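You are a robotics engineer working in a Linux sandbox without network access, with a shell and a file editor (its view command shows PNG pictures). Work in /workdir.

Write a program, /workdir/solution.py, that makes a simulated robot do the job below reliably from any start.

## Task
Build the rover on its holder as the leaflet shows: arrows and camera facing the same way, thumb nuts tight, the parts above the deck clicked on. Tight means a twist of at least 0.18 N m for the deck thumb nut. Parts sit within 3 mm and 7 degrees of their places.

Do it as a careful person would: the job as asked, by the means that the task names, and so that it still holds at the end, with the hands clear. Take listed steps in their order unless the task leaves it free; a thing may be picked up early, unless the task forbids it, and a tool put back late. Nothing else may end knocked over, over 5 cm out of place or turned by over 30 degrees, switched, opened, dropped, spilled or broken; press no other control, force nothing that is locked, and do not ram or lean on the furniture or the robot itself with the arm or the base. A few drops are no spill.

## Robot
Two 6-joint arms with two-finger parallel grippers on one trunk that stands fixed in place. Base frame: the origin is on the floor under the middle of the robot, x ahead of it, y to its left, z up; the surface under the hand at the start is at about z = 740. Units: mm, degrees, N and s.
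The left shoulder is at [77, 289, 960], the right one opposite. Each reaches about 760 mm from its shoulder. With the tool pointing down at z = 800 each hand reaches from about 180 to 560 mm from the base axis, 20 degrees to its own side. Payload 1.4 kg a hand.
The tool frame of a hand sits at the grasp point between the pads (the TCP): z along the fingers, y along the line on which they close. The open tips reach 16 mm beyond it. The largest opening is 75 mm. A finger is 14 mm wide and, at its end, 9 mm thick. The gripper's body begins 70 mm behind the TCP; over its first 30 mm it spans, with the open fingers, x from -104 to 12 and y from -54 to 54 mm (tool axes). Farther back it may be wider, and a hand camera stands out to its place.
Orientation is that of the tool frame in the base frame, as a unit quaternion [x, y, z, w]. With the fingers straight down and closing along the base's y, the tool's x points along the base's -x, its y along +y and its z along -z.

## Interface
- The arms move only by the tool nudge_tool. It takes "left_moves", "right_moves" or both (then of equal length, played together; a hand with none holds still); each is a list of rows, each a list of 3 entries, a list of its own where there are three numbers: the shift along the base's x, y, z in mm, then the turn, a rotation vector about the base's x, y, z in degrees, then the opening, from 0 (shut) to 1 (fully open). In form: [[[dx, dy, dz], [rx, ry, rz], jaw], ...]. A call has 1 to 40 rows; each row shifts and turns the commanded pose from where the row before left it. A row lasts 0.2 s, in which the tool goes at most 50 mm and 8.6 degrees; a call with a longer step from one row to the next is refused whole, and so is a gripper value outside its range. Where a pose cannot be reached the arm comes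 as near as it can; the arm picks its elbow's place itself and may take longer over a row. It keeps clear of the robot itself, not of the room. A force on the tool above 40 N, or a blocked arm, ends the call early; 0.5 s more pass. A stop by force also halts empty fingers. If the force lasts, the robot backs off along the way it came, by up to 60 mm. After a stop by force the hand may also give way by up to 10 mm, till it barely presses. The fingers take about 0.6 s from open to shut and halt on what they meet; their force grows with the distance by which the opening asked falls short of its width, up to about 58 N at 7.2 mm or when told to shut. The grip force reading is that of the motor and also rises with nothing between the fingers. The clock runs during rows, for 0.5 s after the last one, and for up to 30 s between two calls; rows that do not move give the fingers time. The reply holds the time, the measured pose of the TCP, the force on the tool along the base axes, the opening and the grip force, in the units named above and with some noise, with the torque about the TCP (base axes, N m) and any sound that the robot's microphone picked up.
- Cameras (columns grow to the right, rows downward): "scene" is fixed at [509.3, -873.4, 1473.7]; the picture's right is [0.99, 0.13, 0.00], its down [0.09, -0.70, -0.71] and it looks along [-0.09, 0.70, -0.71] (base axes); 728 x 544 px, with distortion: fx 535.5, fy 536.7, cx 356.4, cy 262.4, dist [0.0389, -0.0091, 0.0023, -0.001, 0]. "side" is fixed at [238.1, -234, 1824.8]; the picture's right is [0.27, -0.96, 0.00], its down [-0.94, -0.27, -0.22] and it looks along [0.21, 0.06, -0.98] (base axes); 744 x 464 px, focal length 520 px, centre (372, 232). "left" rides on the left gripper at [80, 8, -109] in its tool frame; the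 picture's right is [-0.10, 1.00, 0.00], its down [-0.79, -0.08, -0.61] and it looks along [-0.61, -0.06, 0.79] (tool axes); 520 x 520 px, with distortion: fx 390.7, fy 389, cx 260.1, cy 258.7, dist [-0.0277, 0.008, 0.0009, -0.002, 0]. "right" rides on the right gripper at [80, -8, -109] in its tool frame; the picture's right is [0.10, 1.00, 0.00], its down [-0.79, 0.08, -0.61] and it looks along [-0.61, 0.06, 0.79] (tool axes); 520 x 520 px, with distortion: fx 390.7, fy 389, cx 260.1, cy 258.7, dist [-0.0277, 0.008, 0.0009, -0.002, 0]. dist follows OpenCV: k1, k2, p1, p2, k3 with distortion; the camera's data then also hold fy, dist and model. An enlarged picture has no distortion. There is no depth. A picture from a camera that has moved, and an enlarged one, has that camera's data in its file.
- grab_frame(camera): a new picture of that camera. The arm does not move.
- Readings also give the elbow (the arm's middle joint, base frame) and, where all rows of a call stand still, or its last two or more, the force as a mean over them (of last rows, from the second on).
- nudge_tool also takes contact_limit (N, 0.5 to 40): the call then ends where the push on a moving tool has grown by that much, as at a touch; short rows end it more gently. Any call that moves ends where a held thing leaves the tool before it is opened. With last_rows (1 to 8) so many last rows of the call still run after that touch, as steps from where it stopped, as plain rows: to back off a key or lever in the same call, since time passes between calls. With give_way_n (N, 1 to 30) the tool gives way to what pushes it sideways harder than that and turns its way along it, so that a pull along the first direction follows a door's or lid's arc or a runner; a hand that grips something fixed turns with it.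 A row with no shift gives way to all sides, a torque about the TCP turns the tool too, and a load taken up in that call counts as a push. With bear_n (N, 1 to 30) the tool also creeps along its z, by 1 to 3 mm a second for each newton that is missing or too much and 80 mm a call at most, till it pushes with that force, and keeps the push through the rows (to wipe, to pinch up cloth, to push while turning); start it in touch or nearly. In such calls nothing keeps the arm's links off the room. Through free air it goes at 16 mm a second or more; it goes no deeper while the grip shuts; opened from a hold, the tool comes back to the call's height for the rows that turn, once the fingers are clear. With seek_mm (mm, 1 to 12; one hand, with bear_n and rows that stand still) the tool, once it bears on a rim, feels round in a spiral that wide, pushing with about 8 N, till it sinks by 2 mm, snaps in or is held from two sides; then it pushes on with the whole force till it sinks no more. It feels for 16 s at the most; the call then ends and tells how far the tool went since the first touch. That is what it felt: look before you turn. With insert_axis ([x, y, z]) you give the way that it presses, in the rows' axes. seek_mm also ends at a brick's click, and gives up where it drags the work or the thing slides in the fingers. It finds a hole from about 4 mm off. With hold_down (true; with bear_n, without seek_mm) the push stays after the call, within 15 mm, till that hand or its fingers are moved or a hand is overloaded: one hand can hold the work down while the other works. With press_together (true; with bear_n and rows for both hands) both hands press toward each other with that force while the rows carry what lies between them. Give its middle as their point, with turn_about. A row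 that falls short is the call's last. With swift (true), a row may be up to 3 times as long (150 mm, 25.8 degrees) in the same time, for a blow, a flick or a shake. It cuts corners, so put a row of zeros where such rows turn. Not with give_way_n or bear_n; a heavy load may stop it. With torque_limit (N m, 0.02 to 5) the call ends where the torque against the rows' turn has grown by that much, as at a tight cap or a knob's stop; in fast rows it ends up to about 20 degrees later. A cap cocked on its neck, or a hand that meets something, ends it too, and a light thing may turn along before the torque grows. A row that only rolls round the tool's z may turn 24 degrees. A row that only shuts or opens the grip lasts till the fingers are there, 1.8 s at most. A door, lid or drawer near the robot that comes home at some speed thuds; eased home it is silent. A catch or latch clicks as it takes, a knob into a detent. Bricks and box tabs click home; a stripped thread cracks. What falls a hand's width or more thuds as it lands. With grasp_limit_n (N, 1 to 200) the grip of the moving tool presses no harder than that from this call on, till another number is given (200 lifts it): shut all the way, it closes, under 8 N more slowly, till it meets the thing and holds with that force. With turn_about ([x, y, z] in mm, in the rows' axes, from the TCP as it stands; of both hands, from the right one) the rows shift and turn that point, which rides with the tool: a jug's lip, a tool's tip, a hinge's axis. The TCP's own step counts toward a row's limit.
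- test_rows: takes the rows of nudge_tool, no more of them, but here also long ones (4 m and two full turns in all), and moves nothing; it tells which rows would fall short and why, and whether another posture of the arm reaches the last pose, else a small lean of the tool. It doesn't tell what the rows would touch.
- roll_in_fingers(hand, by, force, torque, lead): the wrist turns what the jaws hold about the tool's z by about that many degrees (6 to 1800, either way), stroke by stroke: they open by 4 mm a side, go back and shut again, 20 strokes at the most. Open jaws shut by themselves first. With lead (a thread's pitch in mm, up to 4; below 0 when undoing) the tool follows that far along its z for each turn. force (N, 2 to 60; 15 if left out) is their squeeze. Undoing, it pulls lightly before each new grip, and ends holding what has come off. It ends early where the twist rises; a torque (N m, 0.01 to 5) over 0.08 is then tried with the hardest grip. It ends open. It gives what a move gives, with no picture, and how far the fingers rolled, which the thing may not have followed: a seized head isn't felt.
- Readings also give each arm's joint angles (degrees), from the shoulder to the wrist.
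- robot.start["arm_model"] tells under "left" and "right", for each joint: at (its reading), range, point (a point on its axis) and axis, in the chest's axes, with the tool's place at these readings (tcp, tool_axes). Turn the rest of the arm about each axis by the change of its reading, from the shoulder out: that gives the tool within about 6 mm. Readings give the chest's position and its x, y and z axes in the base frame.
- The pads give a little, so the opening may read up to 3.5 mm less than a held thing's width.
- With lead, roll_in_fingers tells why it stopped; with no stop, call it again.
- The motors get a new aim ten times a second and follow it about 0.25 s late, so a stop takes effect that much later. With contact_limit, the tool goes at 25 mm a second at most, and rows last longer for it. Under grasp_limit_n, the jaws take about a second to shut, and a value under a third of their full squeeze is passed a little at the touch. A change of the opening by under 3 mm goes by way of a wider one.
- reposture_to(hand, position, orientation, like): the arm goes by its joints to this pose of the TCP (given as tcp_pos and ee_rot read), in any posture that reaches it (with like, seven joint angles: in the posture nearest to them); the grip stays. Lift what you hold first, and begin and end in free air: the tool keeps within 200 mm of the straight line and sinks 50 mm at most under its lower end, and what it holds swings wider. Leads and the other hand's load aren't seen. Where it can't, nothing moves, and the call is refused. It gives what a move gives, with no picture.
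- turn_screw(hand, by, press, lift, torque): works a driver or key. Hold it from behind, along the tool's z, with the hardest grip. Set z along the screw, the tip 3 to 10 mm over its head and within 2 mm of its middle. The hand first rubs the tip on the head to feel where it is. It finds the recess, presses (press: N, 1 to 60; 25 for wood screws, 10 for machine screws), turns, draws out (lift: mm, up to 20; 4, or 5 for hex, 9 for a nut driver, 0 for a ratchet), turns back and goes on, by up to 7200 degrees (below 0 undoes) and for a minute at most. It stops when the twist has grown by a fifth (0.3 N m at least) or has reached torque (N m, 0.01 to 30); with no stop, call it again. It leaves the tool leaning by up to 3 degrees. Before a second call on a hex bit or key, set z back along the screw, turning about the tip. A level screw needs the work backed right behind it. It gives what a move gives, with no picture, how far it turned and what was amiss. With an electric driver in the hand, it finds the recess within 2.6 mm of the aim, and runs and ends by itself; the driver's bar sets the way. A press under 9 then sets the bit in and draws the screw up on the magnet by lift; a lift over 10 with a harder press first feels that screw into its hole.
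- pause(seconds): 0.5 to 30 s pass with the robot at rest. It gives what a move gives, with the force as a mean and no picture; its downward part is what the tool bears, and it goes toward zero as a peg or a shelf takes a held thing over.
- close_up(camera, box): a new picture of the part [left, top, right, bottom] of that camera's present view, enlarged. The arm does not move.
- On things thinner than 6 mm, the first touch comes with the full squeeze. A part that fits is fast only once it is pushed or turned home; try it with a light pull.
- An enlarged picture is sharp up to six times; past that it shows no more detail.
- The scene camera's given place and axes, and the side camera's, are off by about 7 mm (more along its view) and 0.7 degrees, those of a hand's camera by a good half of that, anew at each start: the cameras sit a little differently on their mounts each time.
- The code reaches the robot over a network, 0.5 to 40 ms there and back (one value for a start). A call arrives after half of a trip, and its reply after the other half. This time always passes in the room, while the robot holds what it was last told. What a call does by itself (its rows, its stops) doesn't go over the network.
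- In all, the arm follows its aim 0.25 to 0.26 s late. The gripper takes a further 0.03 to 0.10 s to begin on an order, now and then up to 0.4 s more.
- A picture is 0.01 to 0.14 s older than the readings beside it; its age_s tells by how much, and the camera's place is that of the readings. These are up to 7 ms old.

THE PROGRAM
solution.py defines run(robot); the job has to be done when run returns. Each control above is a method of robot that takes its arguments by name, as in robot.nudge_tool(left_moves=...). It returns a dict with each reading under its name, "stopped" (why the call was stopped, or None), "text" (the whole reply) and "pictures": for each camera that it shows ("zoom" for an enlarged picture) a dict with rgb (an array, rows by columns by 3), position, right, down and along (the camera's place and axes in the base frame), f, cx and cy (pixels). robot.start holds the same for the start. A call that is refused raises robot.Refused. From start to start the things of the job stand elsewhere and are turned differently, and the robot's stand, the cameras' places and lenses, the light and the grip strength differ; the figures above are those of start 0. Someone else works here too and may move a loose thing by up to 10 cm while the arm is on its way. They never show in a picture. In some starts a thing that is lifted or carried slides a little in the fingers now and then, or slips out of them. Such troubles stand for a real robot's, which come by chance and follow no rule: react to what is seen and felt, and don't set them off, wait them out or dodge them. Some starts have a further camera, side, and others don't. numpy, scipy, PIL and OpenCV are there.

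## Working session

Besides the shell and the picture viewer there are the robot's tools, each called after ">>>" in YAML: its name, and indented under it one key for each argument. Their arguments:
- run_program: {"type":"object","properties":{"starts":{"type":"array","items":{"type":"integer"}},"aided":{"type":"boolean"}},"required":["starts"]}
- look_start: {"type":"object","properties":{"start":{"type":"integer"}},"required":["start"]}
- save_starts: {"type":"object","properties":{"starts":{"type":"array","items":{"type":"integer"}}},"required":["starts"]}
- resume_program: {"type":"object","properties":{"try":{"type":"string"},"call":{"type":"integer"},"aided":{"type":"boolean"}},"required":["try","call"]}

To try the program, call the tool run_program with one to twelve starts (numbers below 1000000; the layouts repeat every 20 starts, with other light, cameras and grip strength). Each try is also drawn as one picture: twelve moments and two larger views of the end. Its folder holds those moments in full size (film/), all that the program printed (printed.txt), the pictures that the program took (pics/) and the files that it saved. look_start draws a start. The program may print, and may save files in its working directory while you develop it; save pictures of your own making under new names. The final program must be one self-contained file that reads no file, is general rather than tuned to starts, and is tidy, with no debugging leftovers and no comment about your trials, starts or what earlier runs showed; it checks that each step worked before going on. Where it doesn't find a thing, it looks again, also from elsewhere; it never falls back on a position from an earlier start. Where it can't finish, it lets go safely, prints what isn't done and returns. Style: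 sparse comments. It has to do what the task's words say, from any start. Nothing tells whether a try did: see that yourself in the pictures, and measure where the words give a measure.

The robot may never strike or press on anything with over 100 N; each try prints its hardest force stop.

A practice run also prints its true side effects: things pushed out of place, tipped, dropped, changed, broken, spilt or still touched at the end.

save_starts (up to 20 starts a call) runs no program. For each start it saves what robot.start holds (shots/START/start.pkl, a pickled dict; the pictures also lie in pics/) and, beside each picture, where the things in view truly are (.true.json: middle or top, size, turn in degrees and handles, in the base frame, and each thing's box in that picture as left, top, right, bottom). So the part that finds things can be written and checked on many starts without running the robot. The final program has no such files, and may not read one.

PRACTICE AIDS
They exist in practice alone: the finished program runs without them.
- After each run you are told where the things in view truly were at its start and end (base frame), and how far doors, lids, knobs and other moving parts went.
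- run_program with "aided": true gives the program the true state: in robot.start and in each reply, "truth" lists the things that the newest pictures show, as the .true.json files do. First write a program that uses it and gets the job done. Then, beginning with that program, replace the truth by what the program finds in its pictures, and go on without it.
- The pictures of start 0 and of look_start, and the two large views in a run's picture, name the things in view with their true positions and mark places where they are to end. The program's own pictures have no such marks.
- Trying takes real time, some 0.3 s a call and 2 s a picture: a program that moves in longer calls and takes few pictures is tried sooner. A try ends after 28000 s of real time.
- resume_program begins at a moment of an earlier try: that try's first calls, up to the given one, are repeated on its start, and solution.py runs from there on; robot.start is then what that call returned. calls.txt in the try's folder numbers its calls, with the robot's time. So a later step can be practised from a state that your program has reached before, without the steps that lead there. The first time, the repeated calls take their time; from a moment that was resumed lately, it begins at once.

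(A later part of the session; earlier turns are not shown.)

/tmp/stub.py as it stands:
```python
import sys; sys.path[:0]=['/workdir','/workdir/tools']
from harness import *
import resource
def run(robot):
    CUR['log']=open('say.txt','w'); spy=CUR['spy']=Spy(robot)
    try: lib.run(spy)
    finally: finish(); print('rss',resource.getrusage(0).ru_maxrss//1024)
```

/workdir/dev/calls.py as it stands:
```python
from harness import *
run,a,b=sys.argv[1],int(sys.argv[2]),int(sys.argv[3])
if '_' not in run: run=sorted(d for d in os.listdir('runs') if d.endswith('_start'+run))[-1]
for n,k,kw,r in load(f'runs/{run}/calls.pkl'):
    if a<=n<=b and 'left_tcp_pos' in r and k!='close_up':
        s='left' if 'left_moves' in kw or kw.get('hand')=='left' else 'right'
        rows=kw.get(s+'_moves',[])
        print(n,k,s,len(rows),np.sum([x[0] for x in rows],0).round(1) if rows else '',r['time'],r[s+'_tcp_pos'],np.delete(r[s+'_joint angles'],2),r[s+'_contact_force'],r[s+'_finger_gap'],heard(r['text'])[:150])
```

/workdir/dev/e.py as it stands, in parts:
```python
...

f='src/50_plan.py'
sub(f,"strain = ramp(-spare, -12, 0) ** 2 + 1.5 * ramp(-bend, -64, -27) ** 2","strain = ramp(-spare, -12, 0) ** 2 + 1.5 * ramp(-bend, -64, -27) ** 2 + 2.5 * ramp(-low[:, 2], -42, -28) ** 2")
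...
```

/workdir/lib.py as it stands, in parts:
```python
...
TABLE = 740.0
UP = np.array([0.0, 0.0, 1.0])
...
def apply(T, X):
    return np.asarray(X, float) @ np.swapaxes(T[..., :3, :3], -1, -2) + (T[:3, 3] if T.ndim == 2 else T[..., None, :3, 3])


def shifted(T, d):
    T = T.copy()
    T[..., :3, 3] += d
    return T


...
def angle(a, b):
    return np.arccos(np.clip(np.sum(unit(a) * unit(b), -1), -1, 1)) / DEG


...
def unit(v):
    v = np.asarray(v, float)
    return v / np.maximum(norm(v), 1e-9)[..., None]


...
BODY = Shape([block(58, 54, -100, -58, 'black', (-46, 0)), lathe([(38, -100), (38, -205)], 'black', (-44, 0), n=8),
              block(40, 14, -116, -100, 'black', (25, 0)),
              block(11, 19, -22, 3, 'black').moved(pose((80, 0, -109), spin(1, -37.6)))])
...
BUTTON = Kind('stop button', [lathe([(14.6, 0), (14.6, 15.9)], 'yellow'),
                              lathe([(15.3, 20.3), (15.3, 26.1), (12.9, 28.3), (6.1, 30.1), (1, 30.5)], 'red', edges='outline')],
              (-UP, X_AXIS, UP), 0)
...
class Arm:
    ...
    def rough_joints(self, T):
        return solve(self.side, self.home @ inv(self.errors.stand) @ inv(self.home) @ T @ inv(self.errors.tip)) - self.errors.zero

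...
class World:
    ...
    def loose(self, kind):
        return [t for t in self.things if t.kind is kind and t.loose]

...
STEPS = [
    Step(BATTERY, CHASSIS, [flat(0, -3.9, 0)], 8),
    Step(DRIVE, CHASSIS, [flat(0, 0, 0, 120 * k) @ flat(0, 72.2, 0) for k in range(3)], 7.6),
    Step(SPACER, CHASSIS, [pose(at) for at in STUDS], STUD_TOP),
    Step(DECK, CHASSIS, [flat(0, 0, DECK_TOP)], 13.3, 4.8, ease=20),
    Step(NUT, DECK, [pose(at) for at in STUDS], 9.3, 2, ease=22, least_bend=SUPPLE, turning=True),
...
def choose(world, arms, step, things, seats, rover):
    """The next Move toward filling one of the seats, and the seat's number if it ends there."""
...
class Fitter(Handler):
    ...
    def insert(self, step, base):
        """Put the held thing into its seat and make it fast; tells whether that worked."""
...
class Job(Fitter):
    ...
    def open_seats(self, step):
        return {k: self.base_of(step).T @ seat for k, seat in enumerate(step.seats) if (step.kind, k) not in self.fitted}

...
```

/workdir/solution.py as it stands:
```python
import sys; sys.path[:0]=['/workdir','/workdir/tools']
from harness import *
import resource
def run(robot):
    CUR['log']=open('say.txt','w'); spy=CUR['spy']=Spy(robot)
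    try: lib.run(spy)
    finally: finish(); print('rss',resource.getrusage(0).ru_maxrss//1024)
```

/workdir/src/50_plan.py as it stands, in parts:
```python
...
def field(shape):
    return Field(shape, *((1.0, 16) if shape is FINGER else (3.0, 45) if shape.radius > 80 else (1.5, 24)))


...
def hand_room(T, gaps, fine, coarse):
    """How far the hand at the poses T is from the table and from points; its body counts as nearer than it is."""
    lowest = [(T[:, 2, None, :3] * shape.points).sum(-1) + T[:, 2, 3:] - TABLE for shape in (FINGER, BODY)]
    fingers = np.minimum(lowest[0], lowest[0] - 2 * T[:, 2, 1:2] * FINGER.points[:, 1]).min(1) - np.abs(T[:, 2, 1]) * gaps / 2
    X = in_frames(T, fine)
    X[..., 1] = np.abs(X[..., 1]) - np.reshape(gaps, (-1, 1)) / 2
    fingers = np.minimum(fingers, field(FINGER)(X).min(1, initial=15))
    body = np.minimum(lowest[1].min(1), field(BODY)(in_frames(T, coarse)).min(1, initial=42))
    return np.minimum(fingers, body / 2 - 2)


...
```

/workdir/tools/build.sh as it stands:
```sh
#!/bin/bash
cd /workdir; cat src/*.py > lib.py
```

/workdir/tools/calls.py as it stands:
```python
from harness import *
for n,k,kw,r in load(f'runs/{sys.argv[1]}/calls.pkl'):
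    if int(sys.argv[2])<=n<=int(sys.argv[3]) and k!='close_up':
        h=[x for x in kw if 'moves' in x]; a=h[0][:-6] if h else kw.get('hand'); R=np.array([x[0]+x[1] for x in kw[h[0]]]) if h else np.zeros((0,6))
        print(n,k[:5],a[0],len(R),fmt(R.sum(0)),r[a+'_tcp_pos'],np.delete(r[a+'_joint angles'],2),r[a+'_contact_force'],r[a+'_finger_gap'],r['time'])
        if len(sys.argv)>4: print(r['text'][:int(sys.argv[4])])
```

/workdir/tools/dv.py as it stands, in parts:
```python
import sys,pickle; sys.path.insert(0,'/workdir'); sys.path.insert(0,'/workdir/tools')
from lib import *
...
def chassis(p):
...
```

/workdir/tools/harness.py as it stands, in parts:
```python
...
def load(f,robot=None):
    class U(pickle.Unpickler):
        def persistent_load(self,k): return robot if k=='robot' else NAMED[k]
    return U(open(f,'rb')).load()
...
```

```bash
cd /workdir; cat > /tmp/e1.py <<'E'
import sys
sys.path.insert(0,'/workdir/tools'); from ed import *
sub('src/50_plan.py',"body = np.minimum(lowest[1].min(1), field(BODY)","body = np.minimum(lowest[1].min(1) + 3, field(BODY)")
E
python3 /tmp/e1.py; cat > dev/t1.py <<'E'
from harness import *
for d in (0,5,8,11,14):
    b=load('runs/037_start143/ck940.pkl'); w=b.world; th=w.loose(BUTTON)[0]; st=STEPS[5]; th.T=shifted(th.T,d*unit([660,-260,0]))
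    seats=b.open_seats(st)
    m,k=choose(w,b.arms,st,[th],seats,b.chassis.T)
    if m is None: print(d,None); continue
    t=th.T@m.grasp
    print(d,th.T[:3,3].round(),k,round(m.cost,2),angle(t[:3,2],-UP).round(1),t[2,3].round(1),m.arm.rough_joints(t).round(),(apply(t,BODY.points)[:,2].min()-TABLE).round(1))
E
./py dev/t1.py 2>&1 | tail; cat dev/fake.py | head -50
```

```text
0 [ 723. -557.  740.] None 8.52 57.2 775.6 [-21.  82.  35.   4.  96.   3.] 14.5
5 [ 728. -559.  740.] None 9.6 59.7 773.4 [-21.  83.  35.   1.  96.   2.] 5.4
8 [ 730. -560.  740.] None 11.28 59.8 773.4 [-24.  86.  28.   5.  80.  -7.] 5.2
11 None
14 None
# offline: planning part of make_room for all layouts
from harness import *
sys.path.insert(0,'dev'); from worlds import world
class R: t=0
for s in map(int,sys.argv[1:]):
    b=world(s); w=b.world; out=[]; t0=time.time(); lib.say=lambda *a,**k:None
    for a in b.arms: a.robot=R
    short={k.name:n-len(w.loose(k)) for k,n in KIT.items() if n!=len(w.loose(k))}
    if short: out.append(str(short))
    if s==6: print([t.middle for t in w.loose(NUT)],b.chassis.T[:3,3])
    def take(m): b.move=m; out.append(f'{m.thing.kind.name[-6:]}>{m.arm.name[0]}{m.cost:.1f}'); return True
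    def put(planned=True): b.move.thing.T=b.move.goal
    def drag(th):
        if th.kind is BUTTON: return False
        r=best_drag(w,b.arms,th,b.chassis.T); out.append(f'{th.kind.name[-6:]} drag {r[3][:2].round() if r else "**NONE**"}')
        if r: th.T=shifted(th.T,r[3])
        return bool(r)
    b.take,b.put_down,b.drag=take,put,drag; b.hunt=lambda *a,**k:False
    for st in STEPS[1:]: b.make_room(st)
    out.append(f'| {time.time()-t0:.0f}s |'); n=0
    try:
      for st in STEPS:
        for i in range(12):
            seats=b.open_seats(st)
            if not seats: break
            m,k=choose(w,b.arms,st,w.loose(st.kind),seats,b.chassis.T)
            if m is None: b.free(w.loose(st.kind)); continue
            n+=1; m.thing.T=m.goal
            if m.cost>4.4: out.append(f'{st.kind.name[-6:]} c{m.cost:.1f}')
            if k is not None: m.thing.T=seats[k]; m.thing.loose=False; b.fitted[st.kind,k]=m.thing
        else: out.append('**LOOP**'); break
    except Unfinished as e: out.append(f'**{e}**')
    print(s,n,f'{time.time()-t0:.0f}s','; '.join(out),flush=True)
```

```bash
cd /workdir; tools/build.sh; cp /tmp/stub.py solution.py; ./py dev/fake.py 3 12 2>&1 | tail -3; df -h /workdir | tail -1; du -sh runs
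```

```text
3 19 21s | 5s |; button c7.3
12 20 17s  board drag [-40.  69.];  board>r2.9; | 7s |; camera c5.5
/dev/vda        252G  9.7G   72G  12% /
8.2G	runs
```

>>> run_program:
  starts: [163,166,170,172,177]

```text
start 163: the program ran to its end; ended at 1854 s after 831 calls; force stops 0; side effects: none; picture: runs/038_start163/film.png
truly, at the start (base frame, mm): wheel drive middle [545.0, 186.0, 766.0], turned 142.0 degrees; wheel drive middle [478.0, 14.0, 762.0], turned -6.0 degrees; wheel drive middle [589.0, -274.0, 762.0], turned 166.0 degrees; battery pack middle [311.0, -84.0, 752.0], turned -180.0 degrees; deck spacer middle [275.0, -10.0, 760.0], turned 62.0 degrees; deck spacer middle [690.0, 64.0, 760.0], turned 51.0 degrees; deck spacer middle [356.0, 36.0, 760.0], turned 67.0 degrees; rover deck middle [386.0, -483.0, 754.0], turned -87.0 degrees; deck thumb nut middle [346.0, 127.0, 747.0], turned -115.0 degrees; deck thumb nut middle [277.0, 151.0, 747.0], turned 131.0 degrees; deck thumb nut middle [522.0, 266.0, 747.0], turned 4.0 degrees; driver board middle [567.0, -363.0, 749.0], turned -127.0 degrees; camera mast middle [541.0, -556.0, 787.0], turned 178.0 degrees; mast camera middle [486.0, -717.0, 763.0], turned 138.0 degrees; stop button middle [735.0, -569.0, 755.0], turned -7.0 degrees; servo driver box middle [394.0, 690.0, 748.0], turned -15.0 degrees
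truly, at the end (base frame, mm): wheel drive middle [368.0, -310.0, 782.0], turned -120.0 degrees; wheel drive middle [491.0, -222.0, 782.0], turned 0.0 degrees; wheel drive middle [353.0, -159.0, 782.0], turned 120.0 degrees; battery pack middle [400.0, -231.0, 782.0], turned 90.0 degrees; deck spacer middle [448.0, -306.0, 790.0], turned -24.0 degrees; deck spacer middle [447.0, -155.0, 790.0], turned 54.0 degrees; deck spacer middle [317.0, -231.0, 790.0], turned -23.0 degrees; rover deck middle [399.0, -230.0, 823.0], turned -90.0 degrees; deck thumb nut middle [317.0, -230.0, 822.0], turned 168.0 degrees; deck thumb nut middle [447.0, -155.0, 822.0], turned 138.0 degrees; deck thumb nut middle [447.0, -306.0, 822.0], turned -54.0 degrees; driver board middle [455.0, -230.0, 828.0], turned 90.0 degrees; camera mast middle [399.0, -230.0, 863.0], turned 180.0 degrees; mast camera middle [399.0, -230.0, 923.0], turned -89.0 degrees; stop button middle [381.0, -280.0, 831.0], turned 4.0 degrees; rover chassis middle [400.0, -230.0, 793.0], turned -90.0 degrees
The rover is built.
calls 831 cpu 133
rss 382

start 166: the program ran to its end; ended at 4259 s after 2061 calls; force stops 0; side effects: none; picture: runs/038_start166/film.png
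truly, at the start (base frame, mm): wheel drive middle [569.0, 314.0, 762.0], turned -75.0 degrees; wheel drive middle [540.0, 115.0, 765.0], turned 104.0 degrees; wheel drive middle [643.0, -48.0, 762.0], turned -171.0 degrees; battery pack middle [422.0, 293.0, 752.0], turned 64.0 degrees; deck spacer middle [371.0, 96.0, 760.0], turned -118.0 degrees; deck spacer middle [399.0, 223.0, 760.0], turned -133.0 degrees; deck spacer middle [332.0, -4.0, 760.0], turned 5.0 degrees; rover deck middle [442.0, -445.0, 754.0], turned -99.0 degrees; deck thumb nut middle [339.0, -146.0, 747.0], turned -81.0 degrees; deck thumb nut middle [387.0, 145.0, 747.0], turned 136.0 degrees; deck thumb nut middle [383.0, -66.0, 747.0], turned 126.0 degrees; driver board middle [599.0, -180.0, 749.0], turned -41.0 degrees; camera mast middle [672.0, -187.0, 787.0], turned 90.0 degrees; mast camera middle [603.0, -492.0, 763.0], turned -147.0 degrees; stop button middle [612.0, -369.0, 755.0], turned 171.0 degrees; rover chassis middle [450.0, -180.0, 793.0], turned -90.0 degrees
truly, at the end (base frame, mm): wheel drive middle [535.0, -149.0, 790.0], turned 30.0 degrees; wheel drive middle [385.0, -163.0, 782.0], turned 150.0 degrees; wheel drive middle [473.0, -286.0, 787.0], turned -90.0 degrees; battery pack middle [461.0, -202.0, 786.0], turned -60.0 degrees; deck spacer middle [539.0, -243.0, 798.0], turned -9.0 degrees; deck spacer middle [464.0, -113.0, 794.0], turned 80.0 degrees; deck spacer middle [389.0, -243.0, 790.0], turned -53.0 degrees; rover deck middle [459.0, -202.0, 827.0], turned -60.0 degrees; deck thumb nut middle [493.0, -381.0, 747.0], turned -59.0 degrees; deck thumb nut middle [388.0, -242.0, 823.0], turned 104.0 degrees; deck thumb nut middle [538.0, -243.0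, 830.0], turned 108.0 degrees; driver board middle [536.0, -319.0, 749.0], turned -40.0 degrees; camera mast middle [673.0, -187.0, 787.0], turned 88.0 degrees; mast camera middle [603.0, -492.0, 763.0], turned -147.0 degrees; stop button middle [612.0, -369.0, 755.0], turned 171.0 degrees; rover chassis middle [461.0, -201.0, 797.0], turned -60.0 degrees
Interrupted: the thumb nut could not be fitted
Interrupted: the thumb nut could not be fitted
Interrupted: the thumb nut could not be fitted
Not fitted: 3 x thumb nut, 1 x stop button, 1 x driver board, 1 x mast, 1 x camera.
calls 2061 cpu 690
rss 519

start 170: the program ran to its end; ended at 2016 s after 955 calls; force stops 0; side effects: none; picture: runs/038_start170/film.png
truly, at the start (base frame, mm): wheel drive middle [593.0, 375.0, 762.0], turned 14.0 degrees; wheel drive middle [516.0, 73.0, 762.0], turned 57.0 degrees; wheel drive middle [529.0, 222.0, 762.0], turned 13.0 degrees; battery pack middle [338.0, 35.0, 752.0], turned 90.0 degrees; deck spacer middle [327.0, -196.0, 760.0], turned 89.0 degrees; deck spacer middle [404.0, 239.0, 760.0], turned 121.0 degrees; deck spacer middle [443.0, 77.0, 760.0], turned 107.0 degrees; rover deck middle [477.0, -408.0, 754.0], turned 85.0 degrees; deck thumb nut middle [462.0, 284.0, 747.0], turned -24.0 degrees; deck thumb nut middle [570.0, 294.0, 747.0], turned -8.0 degrees; deck thumb nut middle [778.0, 145.0, 747.0], turned 16.0 degrees; driver board middle [619.0, -215.0, 749.0], turned -161.0 degrees; camera mast middle [753.0, -494.0, 787.0], turned 145.0 degrees; mast camera middle [490.0, -620.0, 763.0], turned 41.0 degrees; stop button middle [660.0, -398.0, 755.0], turned 32.0 degrees; rover chassis middle [450.0, -130.0, 793.0],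 turned -90.0 degrees
truly, at the end (base frame, mm): wheel drive middle [540.0, -121.0, 782.0], turned 0.0 degrees; wheel drive middle [404.0, -58.0, 782.0], turned 120.0 degrees; wheel drive middle [417.0, -208.0, 782.0], turned -120.0 degrees; battery pack middle [450.0, -129.0, 782.0], turned 90.0 degrees; deck spacer middle [367.0, -129.0, 790.0], turned 162.0 degrees; deck spacer middle [498.0, -54.0, 790.0], turned -178.0 degrees; deck spacer middle [497.0, -205.0, 790.0], turned 82.0 degrees; rover deck middle [450.0, -130.0, 823.0], turned -91.0 degrees; deck thumb nut middle [367.0, -129.0, 822.0], turned 162.0 degrees; deck thumb nut middle [497.0, -205.0, 822.0], turned -137.0 degrees; deck thumb nut middle [498.0, -54.0, 822.0], turned -39.0 degrees; driver board middle [506.0, -130.0, 828.0], turned -91.0 degrees; camera mast middle [450.0, -130.0, 863.0], turned 89.0 degrees; mast camera middle [449.0, -130.0, 923.0], turned -90.0 degrees; stop button middle [431.0, -179.0, 831.0], turned -176.0 degrees; rover chassis middle [450.0, -129.0, 793.0], turned -90.0 degrees
The rover is built.
calls 955 cpu 138
rss 380

start 172: the program ran to its end; ended at 1801 s after 822 calls; force stops 0; side effects: none; picture: runs/038_start172/film.png
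truly, at the start (base frame, mm): wheel drive middle [450.0, 225.0, 762.0], turned -8.0 degrees; wheel drive middle [599.0, 141.0, 772.0], turned -176.0 degrees; wheel drive middle [605.0, 56.0, 772.0], turned -176.0 degrees; battery pack middle [471.0, 89.0, 752.0], turned -180.0 degrees; deck spacer middle [585.0, -229.0, 760.0], turned -5.0 degrees; deck spacer middle [682.0, 169.0, 760.0], turned 132.0 degrees; deck spacer middle [534.0, 50.0, 760.0], turned 155.0 degrees; rover deck middle [487.0, -379.0, 754.0], turned -10.0 degrees; deck thumb nut middle [397.0, 45.0, 747.0], turned -26.0 degrees; deck thumb nut middle [407.0, 305.0, 747.0], turned -142.0 degrees; deck thumb nut middle [334.0, 113.0, 747.0], turned -151.0 degrees; driver board middle [569.0, -82.0, 749.0], turned 26.0 degrees; camera mast middle [351.0, -538.0, 787.0], turned 27.0 degrees; mast camera middle [709.0, -394.0, 763.0], turned -53.0 degrees; stop button middle [454.0, -596.0, 755.0], turned -128.0 degrees; rover chassis middle [450.0, -130.0, 793.0], turned -90.0 degrees
truly, at the end (base frame, mm): wheel drive middle [404.0, -58.0, 782.0], turned 120.0 degrees; wheel drive middle [417.0, -208.0, 782.0], turned -120.0 degrees; wheel drive middle [541.0, -122.0, 782.0], turned -1.0 degrees; battery pack middle [450.0, -129.0, 782.0], turned -90.0 degrees; deck spacer middle [366.0, -129.0, 790.0], turned -120.0 degrees; deck spacer middle [496.0, -205.0, 790.0], turned 57.0 degrees; deck spacer middle [498.0, -55.0, 790.0], turned -161.0 degrees; rover deck middle [450.0, -130.0, 823.0], turned -91.0 degrees; deck thumb nut middle [367.0, -129.0, 822.0], turned -71.0 degrees; deck thumb nut middle [498.0, -55.0, 822.0], turned -60.0 degrees; deck thumb nut middle [497.0, -205.0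, 822.0], turned -7.0 degrees; driver board middle [506.0, -130.0, 828.0], turned 89.0 degrees; camera mast middle [450.0, -130.0, 863.0], turned 89.0 degrees; mast camera middle [449.0, -130.0, 923.0], turned -91.0 degrees; stop button middle [431.0, -179.0, 831.0], turned 92.0 degrees; rover chassis middle [450.0, -130.0, 793.0], turned -90.0 degrees
The rover is built.
calls 822 cpu 118
rss 380

start 177: the program ran to its end; ended at 1412 s after 577 calls; force stops 0; side effects: none; picture: runs/038_start177/film.png
truly, at the start (base frame, mm): wheel drive middle [445.0, 327.0, 762.0], turned -22.0 degrees; wheel drive middle [642.0, 135.0, 771.0], turned 17.0 degrees; wheel drive middle [441.0, 224.0, 762.0], turned 0.0 degrees; battery pack middle [496.0, 32.0, 752.0], turned 167.0 degrees; deck spacer middle [370.0, 254.0, 760.0], turned -145.0 degrees; deck spacer middle [415.0, 107.0, 760.0], turned 9.0 degrees; deck spacer middle [305.0, 65.0, 760.0], turned 19.0 degrees; rover deck middle [420.0, -430.0, 754.0], turned -92.0 degrees; deck thumb nut middle [428.0, -29.0, 747.0], turned -167.0 degrees; deck thumb nut middle [365.0, 87.0, 747.0], turned -124.0 degrees; deck thumb nut middle [639.0, -35.0, 747.0], turned -109.0 degrees; driver board middle [606.0, -320.0, 749.0], turned 13.0 degrees; camera mast middle [432.0, -588.0, 787.0], turned -8.0 degrees; mast camera middle [657.0, -446.0, 763.0], turned 34.0 degrees; stop button middle [496.0, -588.0, 755.0], turned -177.0 degrees; rover chassis middle [450.0, -130.0, 793.0], turned -90.0 degrees
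truly, at the end (base frame, mm): wheel drive middle [404.0, -59.0, 782.0], turned 121.0 degrees; wheel drive middle [540.0, -123.0, 782.0], turned 0.0 degrees; wheel drive middle [417.0, -209.0, 782.0], turned -120.0 degrees; battery pack middle [450.0, -130.0, 782.0], turned -90.0 degrees; deck spacer middle [498.0, -55.0, 790.0], turned -88.0 degrees; deck spacer middle [496.0, -205.0, 790.0], turned 114.0 degrees; deck spacer middle [367.0, -130.0, 790.0], turned -50.0 degrees; rover deck middle [450.0, -131.0, 823.0], turned -90.0 degrees; deck thumb nut middle [426.0, -34.0, 747.0], turned -160.0 degrees; deck thumb nut middle [367.0, -130.0, 822.0], turned 179.0 degrees; deck thumb nut middle [497.0, -206.0, 822.0], turned -133.0 degrees; driver board middle [606.0, -320.0, 749.0], turned 13.0 degrees; camera mast middle [432.0, -588.0, 787.0], turned -8.0 degrees; mast camera middle [657.0, -446.0, 763.0], turned 34.0 degrees; stop button middle [496.0, -588.0, 755.0], turned -177.0 degrees; rover chassis middle [450.0, -130.0, 793.0], turned -90.0 degrees
Interrupted: a thumb nut lies where no hand can take it
Interrupted: a thumb nut lies where no hand can take it
Interrupted: a thumb nut lies where no hand can take it
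Not fitted: 1 x thumb nut, 1 x stop button, 1 x driver board, 1 x mast, 1 x camera.
calls 577 cpu 201
rss 449
```

```bash
cd /workdir; python3 tools/digest.py 038_start166 038_start177 | cut -c1-260 | head -150
```

```text
##### 038_start166
?
61 t143 aside board r:ggggg
80 t175 aside board r:g
85 t182 aside board r:ggggg
100 t200 drag board r:
109 t218 battery l sN c0.8 8/8:gggg<stopped in row 1 (left hand)> C-1 hv
132 t257 battery r s0 c0.4 0/0:gg C-1 hvrrrrh!
155 t297 drive r s1 c1.5 36/0:gg C-1 hvrrrh!
176 t335 drive l sN c2.0 6/4:gg C-1 hv
194 t372 drive r s0 c1.2 27/8:gg C-1 hvrrh!
216 t410 drive r sN c3.6 33/33:gg C-0 hv
232 t434 drive r s2 c0.6 4/15:gg<stopped in row 1 (right hand> C-1 <stopped in row 6 (right hand> LOST ?
245 t451 drive r s2 c0.6 5/15:ggg C-1 hvrrh!
266 t487 spacer r s0 c0.2 0/0:gg C-2 hvvvvvh!
288 t527 spacer r s1 c0.2 1/0:gg C-1 hvvvvrrrrvp7vhvvvvrrrrvp8vhvvvvvh!
341 t624 spacer l sN c0.5 2/0:gg C-2 hv
359 t654 spacer r s2 c0.2 0/0:gg C-2 hvvvvvh! I
387 t709 deck r s0 c0.3 0/0:gg C-1 <stopped in row 9 (right hand> LOST ?
402 t732 deck r s0 c0.3 0/0:gg C-1 hvvh!
422 t763 nut r s0 c0.4 1/0:g
428 t777 nut r s0 c0.8 8/8:gg C-1 hvvvp1ooooooooTttttt
499 t1023 nut r s1 c1.1 1/0:g
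504 t1036 nut r s1 c1.4 8/8:gg C-2 hvvvp1ooooooooTtoTttt
581 t1278 nut l sN c2.7 22/22:gg
590 t1300 nut l sN c2.7 7/8:g
595 t1309 nut r sN c2.9 22/22:gg
606 t1347 drag nut l: LOST ?
617 t1374 nut l sN c9.0 16/15:gg
624 t1406 nut l sN c9.3 9/8:g
630 t1438 nut l sN c10.0 9/8:g
635 t1469 drag nut l:
644 t1513 nut l sN c10.3 53/38:ggggg
659 t1538 nut r sN c8.0 10/0:gg
668 t1589 nut l sN c11.6 53/38:ggg C-2 hv
687 t1629 nut l sN c4.5 38/52:gg C-2 hv
705 t1662 nut r s2 c0.7 8/8:gg C-2 hhv
725 t1702 nut r s2 c0.8 8/8:ggg C-2 hhv
745 t1736 nut r s2 c1.0 8/8:gggg C-2 hhv
767 t1770 nut r s2 c1.2 8/8:gg C-2 hhv
785 t1800 nut r s2 c1.4 8/8:ggg C-2 hhv
805 t1837 nut r s2 c1.4 8/8:ggg C-2 hhv
825 t1876 nut r s2 c1.5 8/8:gg C-2 hhv
843 t1906 nut r s2 c1.7 8/8:ggg C-2 hhv
863 t1944 nut r s2 c1.8 0/0:gg C-2 hhv
881 t1984 nut r s2 c2.1 8/8:ggg
891 t2002 nut r s2 c2.1 6/8:ggg C-2 hhv
911 t2039 nut r s2 c2.1 8/8:gggg C-2 hhv FAILED  NOT(SEATED)  NOT(SEATED) 
949 t2110 nut r s0 c0.4 0/0:ggg C-2 hhv
969 t2141 nut r s1 c0.4 0/0:gg C-1 hhv
987 t2175 nut r s0 c0.5 0/0:gg C-1 hhv
1005 t2213 nut r s1 c0.5 0/0:gg C-1 hhv
1023 t2241 nut r s0 c0.6 0/0:ggg C-2 hhv
1043 t2271 nut r s1 c0.7 0/0:gg C-2 hhv
1061 t2301 nut r s0 c0.8 0/0:gg C-1 hhv
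1079 t2331 nut r s1 c0.9 0/0:ggg C-2 hhv
1098 t2360 nut r s0 c1.0 0/0:gg C-2 hhv
1116 t2389 nut r s0 c1.1 0/0:gg C-2 hhv
1134 t2419 nut r s1 c1.1 0/0:gg C-1 hhv
1152 t2452 nut r s0 c1.1 0/0:gg C-2 hhv
1170 t2485 nut r s1 c1.2 0/0:gg C-1 hhv
1188 t2514 nut r s1 c1.2 0/0:gg C-2 hhv
1206 t2548 nut r s0 c1.3 0/0:gg C-2 hhv
1224 t2579 nut r s0 c1.4 0/0:gg C-1 hhv
1241 t2605 nut r s1 c1.4 0/0:gg C-2 hhv
1259 t2637 nut r s0 c1.5 0/0:ggg C-2 hhv
1279 t2669 nut r s1 c1.6 0/0:gg C-2 hhv
1297 t2697 nut r s1 c1.6 0/0:gg C-2 hhv
1315 t2727 nut r s0 c1.7 0/0:gg C-2 hhv
1333 t2756 nut r s0 c1.7 0/0:gg C-2 hhv
1351 t2783 nut r s0 c1.8 0/0:ggg C-2 hhv
1370 t2815 nut r s1 c1.8 0/0:gg C-2 hhv
1388 t2847 nut r s0 c1.9 0/0:gg C-1 hhv
1406 t2880 nut r s1 c1.9 0/0:gg C-1 hhv
1424 t2909 nut r s1 c1.9 0/0:gg C-2 hhv
1442 t2944 nut r s0 c2.0 0/0:gg C-2 hhv FAILED 
1461 t2980 aside drive r:
1463 t2986 drag drive r:??????????????????
1515 t3101 drag nut r:
1517 t3119 drag nut r:
1519 t3136 drag nut r: LOST 
1521 t3150 drag nut r: gone(thumb) 
1523 t3166 drag nut r:
1526 t3174 drag board r:
1537 t3211 nut r s0 c2.1 22/22:gg C-2 hhv
1555 t3245 nut r s0 c2.1 0/0:gg C-2 hhv
1573 t3276 nut r s1 c2.1 0/0:gg C-2 hhv
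1591 t3308 nut r s2 c2.1 8/8:gggg C-2 hhv
1613 t3346 nut r s1 c2.2 22/22:gg C-2 hhv
1631 t3381 nut r s0 c2.2 0/0:gg C-1 hhv
1649 t3417 nut r s2 c2.2 8/8:ggg C-2 hhv
1669 t3454 nut r s0 c2.2 22/22:gg C-1 hhv
1687 t3496 nut r s0 c2.2 22/22:ggg C-1 hhv
1707 t3546 nut r s1 c2.3 22/22:gg C-2 hhv
1725 t3582 nut r s1 c2.2 0/0:gg C-1 hhv
1743 t3616 nut r s0 c2.3 22/22:gg C-1 hhv
1763 t3664 nut r s1 c2.3 0/0:ggg C-2 hhv
1783 t3706 nut r s0 c2.3 22/22:gg C-2 hhv
1801 t3745 nut r s0 c2.3 22/22:gg C-1 hhv
1819 t3782 nut r s2 c2.4 8/8:gg C-1 hhv
1837 t3821 nut r s1 c2.4 22/22:gg C-2 hhv
1855 t3854 nut r s0 c2.5 0/0:gg C-2 hhv
1872 t3886 nut r s0 c2.5 0/0:gg C-2 hhv
1890 t3917 nut r s2 c2.5 0/0:gg C-2 hhv
1908 t3951 nut r s0 c2.5 0/0:ggg C-2 hhv
1928 t3994 nut r s0 c2.5 22/22:gg C-2 hhv
1946 t4027 nut r s1 c2.5 0/0:gg C-2 hhv
1963 t4065 nut r s0 c2.6 15/15:gg C-2 hhv
1981 t4104 nut r s0 c2.5 0/0:gg C-2 hhv
1999 t4138 nut r s2 c2.6 8/8:ggg C-2 hhv
2019 t4173 nut r s0 c2.6 22/22:ggg C-2 hhv
2039 t4215 nut r s1 c2.6 0/0:ggg C-2 hhv FAILED
##### 038_start177
61 t150 drag nut r: LOST ??
67 t165 battery r s0 c1.3 23/22:ggg C-1 hvh!
87 t203 drive l s1 c1.9 20/0:gg C0 hvrrrrvrrrrrrvh!
118 t264 drive l sN c2.5 4/3:gg C-0 hv
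134 t290 drive r s2 c0.7 12/8:ggg C-1 hvh!
155 t327 drive l sN c6.5 34/57:ggg<stopped in row 1 (left hand)> C-1 hv
176 t360 drive r s0 c1.4 27/8:gggg C-1 hvrrrrrrrh!
206 t410 spacer r s0 c0.2 1/0:ggg C-2 hvvvvvh!
230 t450 spacer r s1 c0.5 9/8:ggggg C-2 hvvvvvh!
259 t502 spacer l s2 c1.6 30/30:gg C-1 hvvvrrrvvrvp8p8p8p7p7p10vhvvvrrrrvvh! I
321 t601 deck r s0 c0.3 1/0:gg C-1 hvrrrvh!
346 t652 nut r s0 c0.4 1/0:gg C-2 hvvvp0oooooooooTtttttttttt
428 t896 nut l sN c4.9 45/45:gg C-2 hv
445 t931 nut r s1 c0.4 0/0:gg C-2 hvvvp-0oooooooooTttttttttttttt
531 t1210 nut l sN c10.6 53/34:
537 t1236 drag nut r: LOST ?
548 t1257 nut r s2 c3.5 55/22: LOST ?
552 t1268 nut r sN c6.8 3/8: LOST ?
559 t1301 drag nut l: FAILED  I FAILED  I FAILED
```

```bash
cd /workdir; awk '$1>=575 && $1<=745' runs/038_start166/say.txt | cut -c1-200 | grep -v '   at' | head -120
```

```text
576 tighten -107.05 1.83 [11.0 -43.0 31.0] 25.90
577 tighten -104.20 2.12 [6.0 -37.0 33.0] 25.90
578 tighten -101.23 2.27 [12.0 -43.0 42.0] 25.90
581 == thumb nut [351.6 -136.0 747.3] left seat None 2.67 22.20 22.50 1277.60 False
585 refit thumb nut [-2.5 -4.7 1.2 -0.0 0.1 1.6] 0.98 0.95 0.89
587 at grasp [0.3 1.5 19.2 -0.6 0.0 -0.3] 0.68 0.69
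589 at grasp [-1.7 0.0 1.5 -0.0 -0.2 0.0] 0.00 0.00
590 == thumb nut [348.0 -140.2 747.3] left seat None 2.68 7.07 7.50 1300.50 False
592 refit thumb nut [-0.6 -3.3 -0.0 -0.0 -0.0 0.9] 0.00 0.19 0.00
594 at grasp [-1.8 -0.1 17.4 0.2 -0.0 -0.0] 0.00 0.00
595 == thumb nut [348.0 -140.2 747.3] right seat None 2.86 22.35 22.50 1309.30 False
599 refit thumb nut [2.0 6.4 0.7 -0.1 0.0 0.9] 0.97 0.91 0.92
601 at grasp [-5.7 0.8 23.1 -0.2 -0.3 0.7] 0.97 1.00
603 at grasp [-14.7 16.7 13.6 -3.4 -5.4 0.2] 1.00 0.96
606 == drag thumb nut [349.3 -133.9 747.3] left [56.5 48.3 96.0 15.7 75.1 -109.5] [-20.7 77.3 0.0] 1347.10
608 refit thumb nut [-2.2 -7.2 -0.1 0.2 0.1 4.0] 0.96 1.00 0.27
610 refit thumb nut [-0.0 -0.0 0.0 0.0 0.0 0.0] 0.00 0.00 0.00
612 pressed [12.8 -38.3 52.3]
613 dragged [-19.9 60.8 26.3] [-20.7 77.3 0.0]
615 refit thumb nut [-13.0 16.3 -0.0 -0.0 -0.0 0.1] 0.03 0.00 1.00
615 search 0.09 0.24 1.00
615 LOST thumb nut [327.5 -80.4 747.3]
617 hunt thumb nut
617 noticed thumb nut [347.9 -145.3 756.0] [0.0 0.1 -1.0] 1.00 0.84
617 == thumb nut [347.9 -145.7 748.8] left seat None 9.00 15.80 15.00 1373.70 False
619 refit thumb nut [0.1 -4.1 -1.6 4.0 1.0 -2.3] 1.00 0.90 0.37
621 at grasp [1.3 2.1 16.9 -0.6 0.5 0.0] 1.00 1.00
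623 at grasp [0.6 -0.6 -1.3 0.3 0.1 -0.2] 0.00 0.00
624 == thumb nut [347.8 -140.0 747.6] left seat None 9.34 8.98 7.50 1406.30 False
627 refit thumb nut [-0.0 0.1 -0.1 -0.4 1.2 2.0] 1.00 1.00 0.02
629 at grasp [-2.1 0.2 16.5 -0.1 -0.0 -0.0] 0.00 0.00
630 == thumb nut [347.8 -140.0 747.6] left seat None 10.04 8.98 7.50 1437.70 False
632 refit thumb nut [-0.6 0.2 -0.3 -0.4 1.4 1.7] 1.00 1.00 0.02
634 at grasp [-2.1 0.1 18.0 0.0 -0.1 0.0] 0.00 0.00
635 == drag thumb nut [347.8 -140.0 747.6] left [59.1 59.4 68.3 47.0 81.7 -109.1] [-20.7 77.3 0.0] 1469.40
637 refit thumb nut [-10.5 13.8 -0.4 0.0 0.0 0.0] 0.00 0.00 0.00
639 refit thumb nut [-0.0 0.0 0.0 0.0 0.0 0.0] 0.00 0.00 0.00
641 pressed [2.3 -7.0 3.3]
642 dragged [-30.4 84.3 -10.7] [-20.7 77.3 0.0]
644 refit thumb nut [2.5 -13.5 -6.6 -4.6 -4.9 -1.5] 0.95 0.87 1.00
644 == thumb nut [342.9 -110.3 754.5] left seat None 10.32 52.88 37.50 1513.00 False
647 refit thumb nut [-0.9 -1.3 -0.9 2.8 4.9 0.6] 1.00 0.92 1.00
649 at grasp [18.0 -0.8 11.7 -0.5 0.7 0.6] 0.61 0.89
651 at grasp [2.4 -0.7 -0.4 0.0 1.1 -0.1] 0.90 0.97
653 at grasp [2.8 -0.3 -0.8 -0.0 0.5 -0.2] 0.86 0.97
655 at grasp [5.3 -0.1 -0.7 0.8 -3.9 0.1] 0.65 0.92
657 at grasp [5.3 0.8 -1.6 1.8 -4.1 -0.4] 0.76 0.96
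659 == thumb nut [340.3 -107.9 754.3] right seat None 8.03 10.16 0.00 1538.50 False
663 refit thumb nut [3.5 -2.9 1.6 7.1 -6.8 0.4] 0.91 0.85 1.00
665 at grasp [0.7 -0.7 22.8 -0.5 -0.1 0.7] 1.00 0.93
667 at grasp [1.0 0.1 0.6 -0.2 0.1 0.2] 0.00 0.00
668 == thumb nut [341.3 -103.7 747.6] left seat None 11.61 52.95 37.50 1588.60 False
672 refit thumb nut [1.0 5.2 -7.5 0.3 3.0 1.5] 1.00 0.92 1.00
674 at grasp [15.9 -0.8 12.4 -0.2 1.1 0.2] 0.66 0.90
676 at grasp [2.5 0.2 -1.9 0.8 -3.3 -0.2] 0.76 0.91
678 at grasp [-1.6 0.7 -0.4 0.6 -4.5 0.4] 0.73 0.95
680 closed -1.50
683 hold [0.4 0.3 -3.7 0.1 -5.2 -0.2] 0.71 0.85 0.94
687 == thumb nut [361.0 29.0 753.6] left seat None 4.55 37.50 52.50 1628.60 False
690 refit thumb nut [8.6 4.3 18.4 2.1 -6.3 3.0] 0.27 0.60 1.00
690 search 1.00 0.94 1.00
692 refit thumb nut [0.1 -0.3 0.3 0.1 -0.4 -0.4] 1.00 0.95 1.00
694 at grasp [-0.9 0.4 18.5 -0.3 -0.7 0.0] 0.99 0.98
696 at grasp [0.7 -0.3 0.8 -0.3 -0.8 0.0] 0.93 0.98
698 closed -2.30
701 hold [0.7 -0.0 -1.2 -0.0 -1.0 -0.0] 0.94 0.96 0.94
705 == thumb nut [383.9 6.5 747.2] right seat 2 0.69 7.50 7.50 1662.20 False
710 refit thumb nut [2.6 2.0 2.5 0.1 -0.6 2.5] 1.00 0.96 1.00
712 at grasp [1.4 0.9 18.3 -0.1 -1.1 -0.4] 0.93 0.98
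714 at grasp [-1.3 1.0 0.0 -0.1 -1.4 -0.4] 0.83 0.98
716 closed -1.80
719 hold [-1.4 -0.0 -0.5 0.0 -1.1 0.0] 0.94 0.96 0.96
719 base [0.4 0.4 -0.8 0.0 0.0 0.1] 0.09 0.46
721 hold [-1.3 -0.0 -0.7 -0.1 -1.1 0.0] 0.96 0.97 0.96
725 == thumb nut [457.0 33.7 747.2] right seat 2 0.75 7.50 7.50 1702.30 False
728 refit thumb nut [2.0 -0.5 3.3 0.1 -0.3 -2.7] 0.99 0.98 1.00
730 at grasp [4.3 2.5 15.8 -0.3 -0.8 0.3] 0.83 0.98
732 at grasp [0.5 1.8 -4.2 -0.6 -0.6 -0.1] 0.74 0.98
734 at grasp [-1.9 -1.0 1.5 -0.2 -0.6 0.2] 0.72 0.98
736 closed -2.00
739 hold [-1.4 0.0 0.9 0.0 -0.3 0.0] 0.93 0.97 0.96
739 base [1.2 -1.1 0.2 -0.0 0.0 0.1] 0.13 0.36
741 hold [-1.0 -0.0 3.3 -0.1 -0.3 -0.0] 0.94 0.97 0.96
745 == thumb nut [456.5 33.8 747.2] right seat 2 0.97 7.50 7.50 1736.10 False
```

View /workdir/runs/038_start166/film.png

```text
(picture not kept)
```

```bash
cd /workdir; cat dev/full.py; ls runs/038_start166/views | sort -n | awk -F. '$1>575 && $1<650' | tr '\n' ' '; ./py dev/full.py 166:585 166:587 166:589 166:599 166:601 166:603 166:608 166:610 166:612 2>&1 | tail -3; ./py dev/calls.py 166 586 614 2>&1 | cut -c1-220
```

```text
from harness import *
from dv import mont
ims=[];lab=[]
for a in sys.argv[1:]:
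    s,n=a.split(':'); run=s if '_' in s else sorted(d for d in os.listdir('runs') if d.endswith('_start'+s))[-1]
    v,items=getview(run,n); im=v.rgb.copy()
    for _,it in items:
        if it:
            for p in edge_points(v,it[0],it[1],400)[1]: im[int(np.clip(p[1],0,im.shape[0]-1)),int(np.clip(p[0],0,im.shape[1]-1))]=(255,0,255)
    ims.append(cv2.resize(im,(390,390),interpolation=cv2.INTER_AREA)); lab.append(a)
mont(ims,'v/a.png',min(4,len(ims)),labels=lab)
585.pkl 587.pkl 589.pkl 592.pkl 594.pkl 599.pkl 601.pkl 603.pkl 608.pkl 610.pkl 612.pkl 615.pkl 617.pkl 619.pkl 621.pkl 623.pkl 627.pkl 629.pkl 632.pkl 634.pkl 637.pkl 639.pkl 641.pkl 644.pkl 647.pkl 649.pkl 586 nudge_tool left 9 [ 16.6  -9.5 -30.1] 1296.1 [338.5, -126.1, 771.1] [  64.3   58.5   67.6   51.8   99.2 -114.1] [-2.4, 3.6, 0.6] 44.5 
588 nudge_tool left 8 [  3.5  -0.3 -18.6] 1298.3 [344.5, -127.9, 754.3] [  63.8   60.7   67.5   49.    99.1 -114.4] [-0.8, 2.3, 0.4] 44.5 
590 nudge_tool left 8 [-13.7  -7.5  66.2] 1300.5 [333.7, -127.7, 793.6] [  64.9   55.7   67.6   54.2   99.2 -113.3] [0.4, -0.3, -1.3] 44.5 
591 nudge_tool left 8 [ 7.7  9.2 -4.6] 1304.3 [341.5, -128.0, 816.0] [  61.7   58.3   55.5   66.7   91.9 -116.4] [-1.1, 3.4, 0.8] 54.4 
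593 nudge_tool left 9 [  1.4   8.1 -49.4] 1307.1 [343.0, -126.5, 771.8] [  61.5   61.3   59.9   59.1   92.  -116.1] [0.5, -0.5, 1.3] 44.5 
595 nudge_tool left 8 [  2.7 -14.3  73.2] 1309.3 [342.4, -127.0, 812.4] [  61.5   57.9   57.    65.2   91.8 -116.2] [-0.2, -0.5, -0.5] 44.5 
596 nudge_tool left 32 [-80.  576.8 147.1] 1318.7 [272.1, 447.1, 978.7] [-30.    4.9  99.7  75.3  89.8 -30.1] [2.3, 1.3, 1.0] 44.5 
597 reposture_to right 0  1319.4 [270.8, -447.4, 977.4] [-30.2   4.9 100.1  75.   89.7 -30.1] [1.8, -1.5, 1.0] 45.1 
598 nudge_tool right 28 [  42.2  316.1 -160.7] 1325.6 [309.9, -124.4, 823.4] [ 54.5  13.8 136.3  23.  111.5 -97.2] [-0.8, 0.0, 0.9] 54.9 
600 nudge_tool right 9 [ 16.6  -2.3 -37.7] 1328.8 [328.2, -126.3, 790.7] [  47.7   19.6  135.6   16.6  104.1 -105.2] [-3.0, -0.7, 6.9] 44.9 
602 nudge_tool right 9 [ -0.7  -0.9 -18.7] 1331.2 [342.8, -117.4, 786.4] [  48.9   22.7  135.9    9.4  108.5 -104.4] [-4.1, 1.2, 9.9] 44.9 
604 nudge_tool right 9 [23.  19.7 73. ] 1333.6 [344.5, -116.4, 826.2] [  49.    15.3  133.5   18.9  108.9 -104.5] [-0.6, -0.1, -1.8] 45.2 
605 nudge_tool right 29 [ -74.9 -336.2  150.4] 1346.4 [272.2, -446.8, 976.4] [-29.8   4.9 100.2  74.7  90.  -29.9] [0.7, -0.1, -1.0] 45.2 
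606 reposture_to left 0  1347.1 [270.0, 446.6, 978.4] [-30.1   4.7 100.1  75.3  89.7 -30.1] [0.5, 0.6, 0.1] 44.5 
607 nudge_tool left 30 [  66.6 -562.1 -190.7] 1353.7 [344.2, -123.8, 814.5] [  55.7   38.6   96.9   21.1   74.8 -110.1] [-2.2, 2.3, 6.5] 0.0 
609 nudge_tool left 10 [  6.6 -20.7 -22.8] 1359.9 [351.2, -159.2, 810.6] [  57.6   42.7   93.8   14.2   75.9 -109. ] [-6.0, 7.2, 10.6] 0.0 
611 nudge_tool left 19 [ -3.5   7.1 -25.1] 1364.4 [356.0, -176.1, 808.2] [  57.7   44.9   92.8    9.5   74.4 -109. ] [-3.5, 3.2, 11.7] 0.0 
613 nudge_tool left 18 [-16.4  59.6  55.3] 1368.6 [321.6, -76.1, 787.9] [  54.3   36.9  103.3   25.4   73.7 -111.5] [1.1, -2.9, -1.1] 0.0 
614 nudge_tool left 8 [ 4.5  1.2 49.2] 1370.7 [319.8, -66.5, 830.9] [  53.5   30.2  103.1   32.4   73.2 -112.4] [0.1, -0.9, -1.5] 0.0 
```

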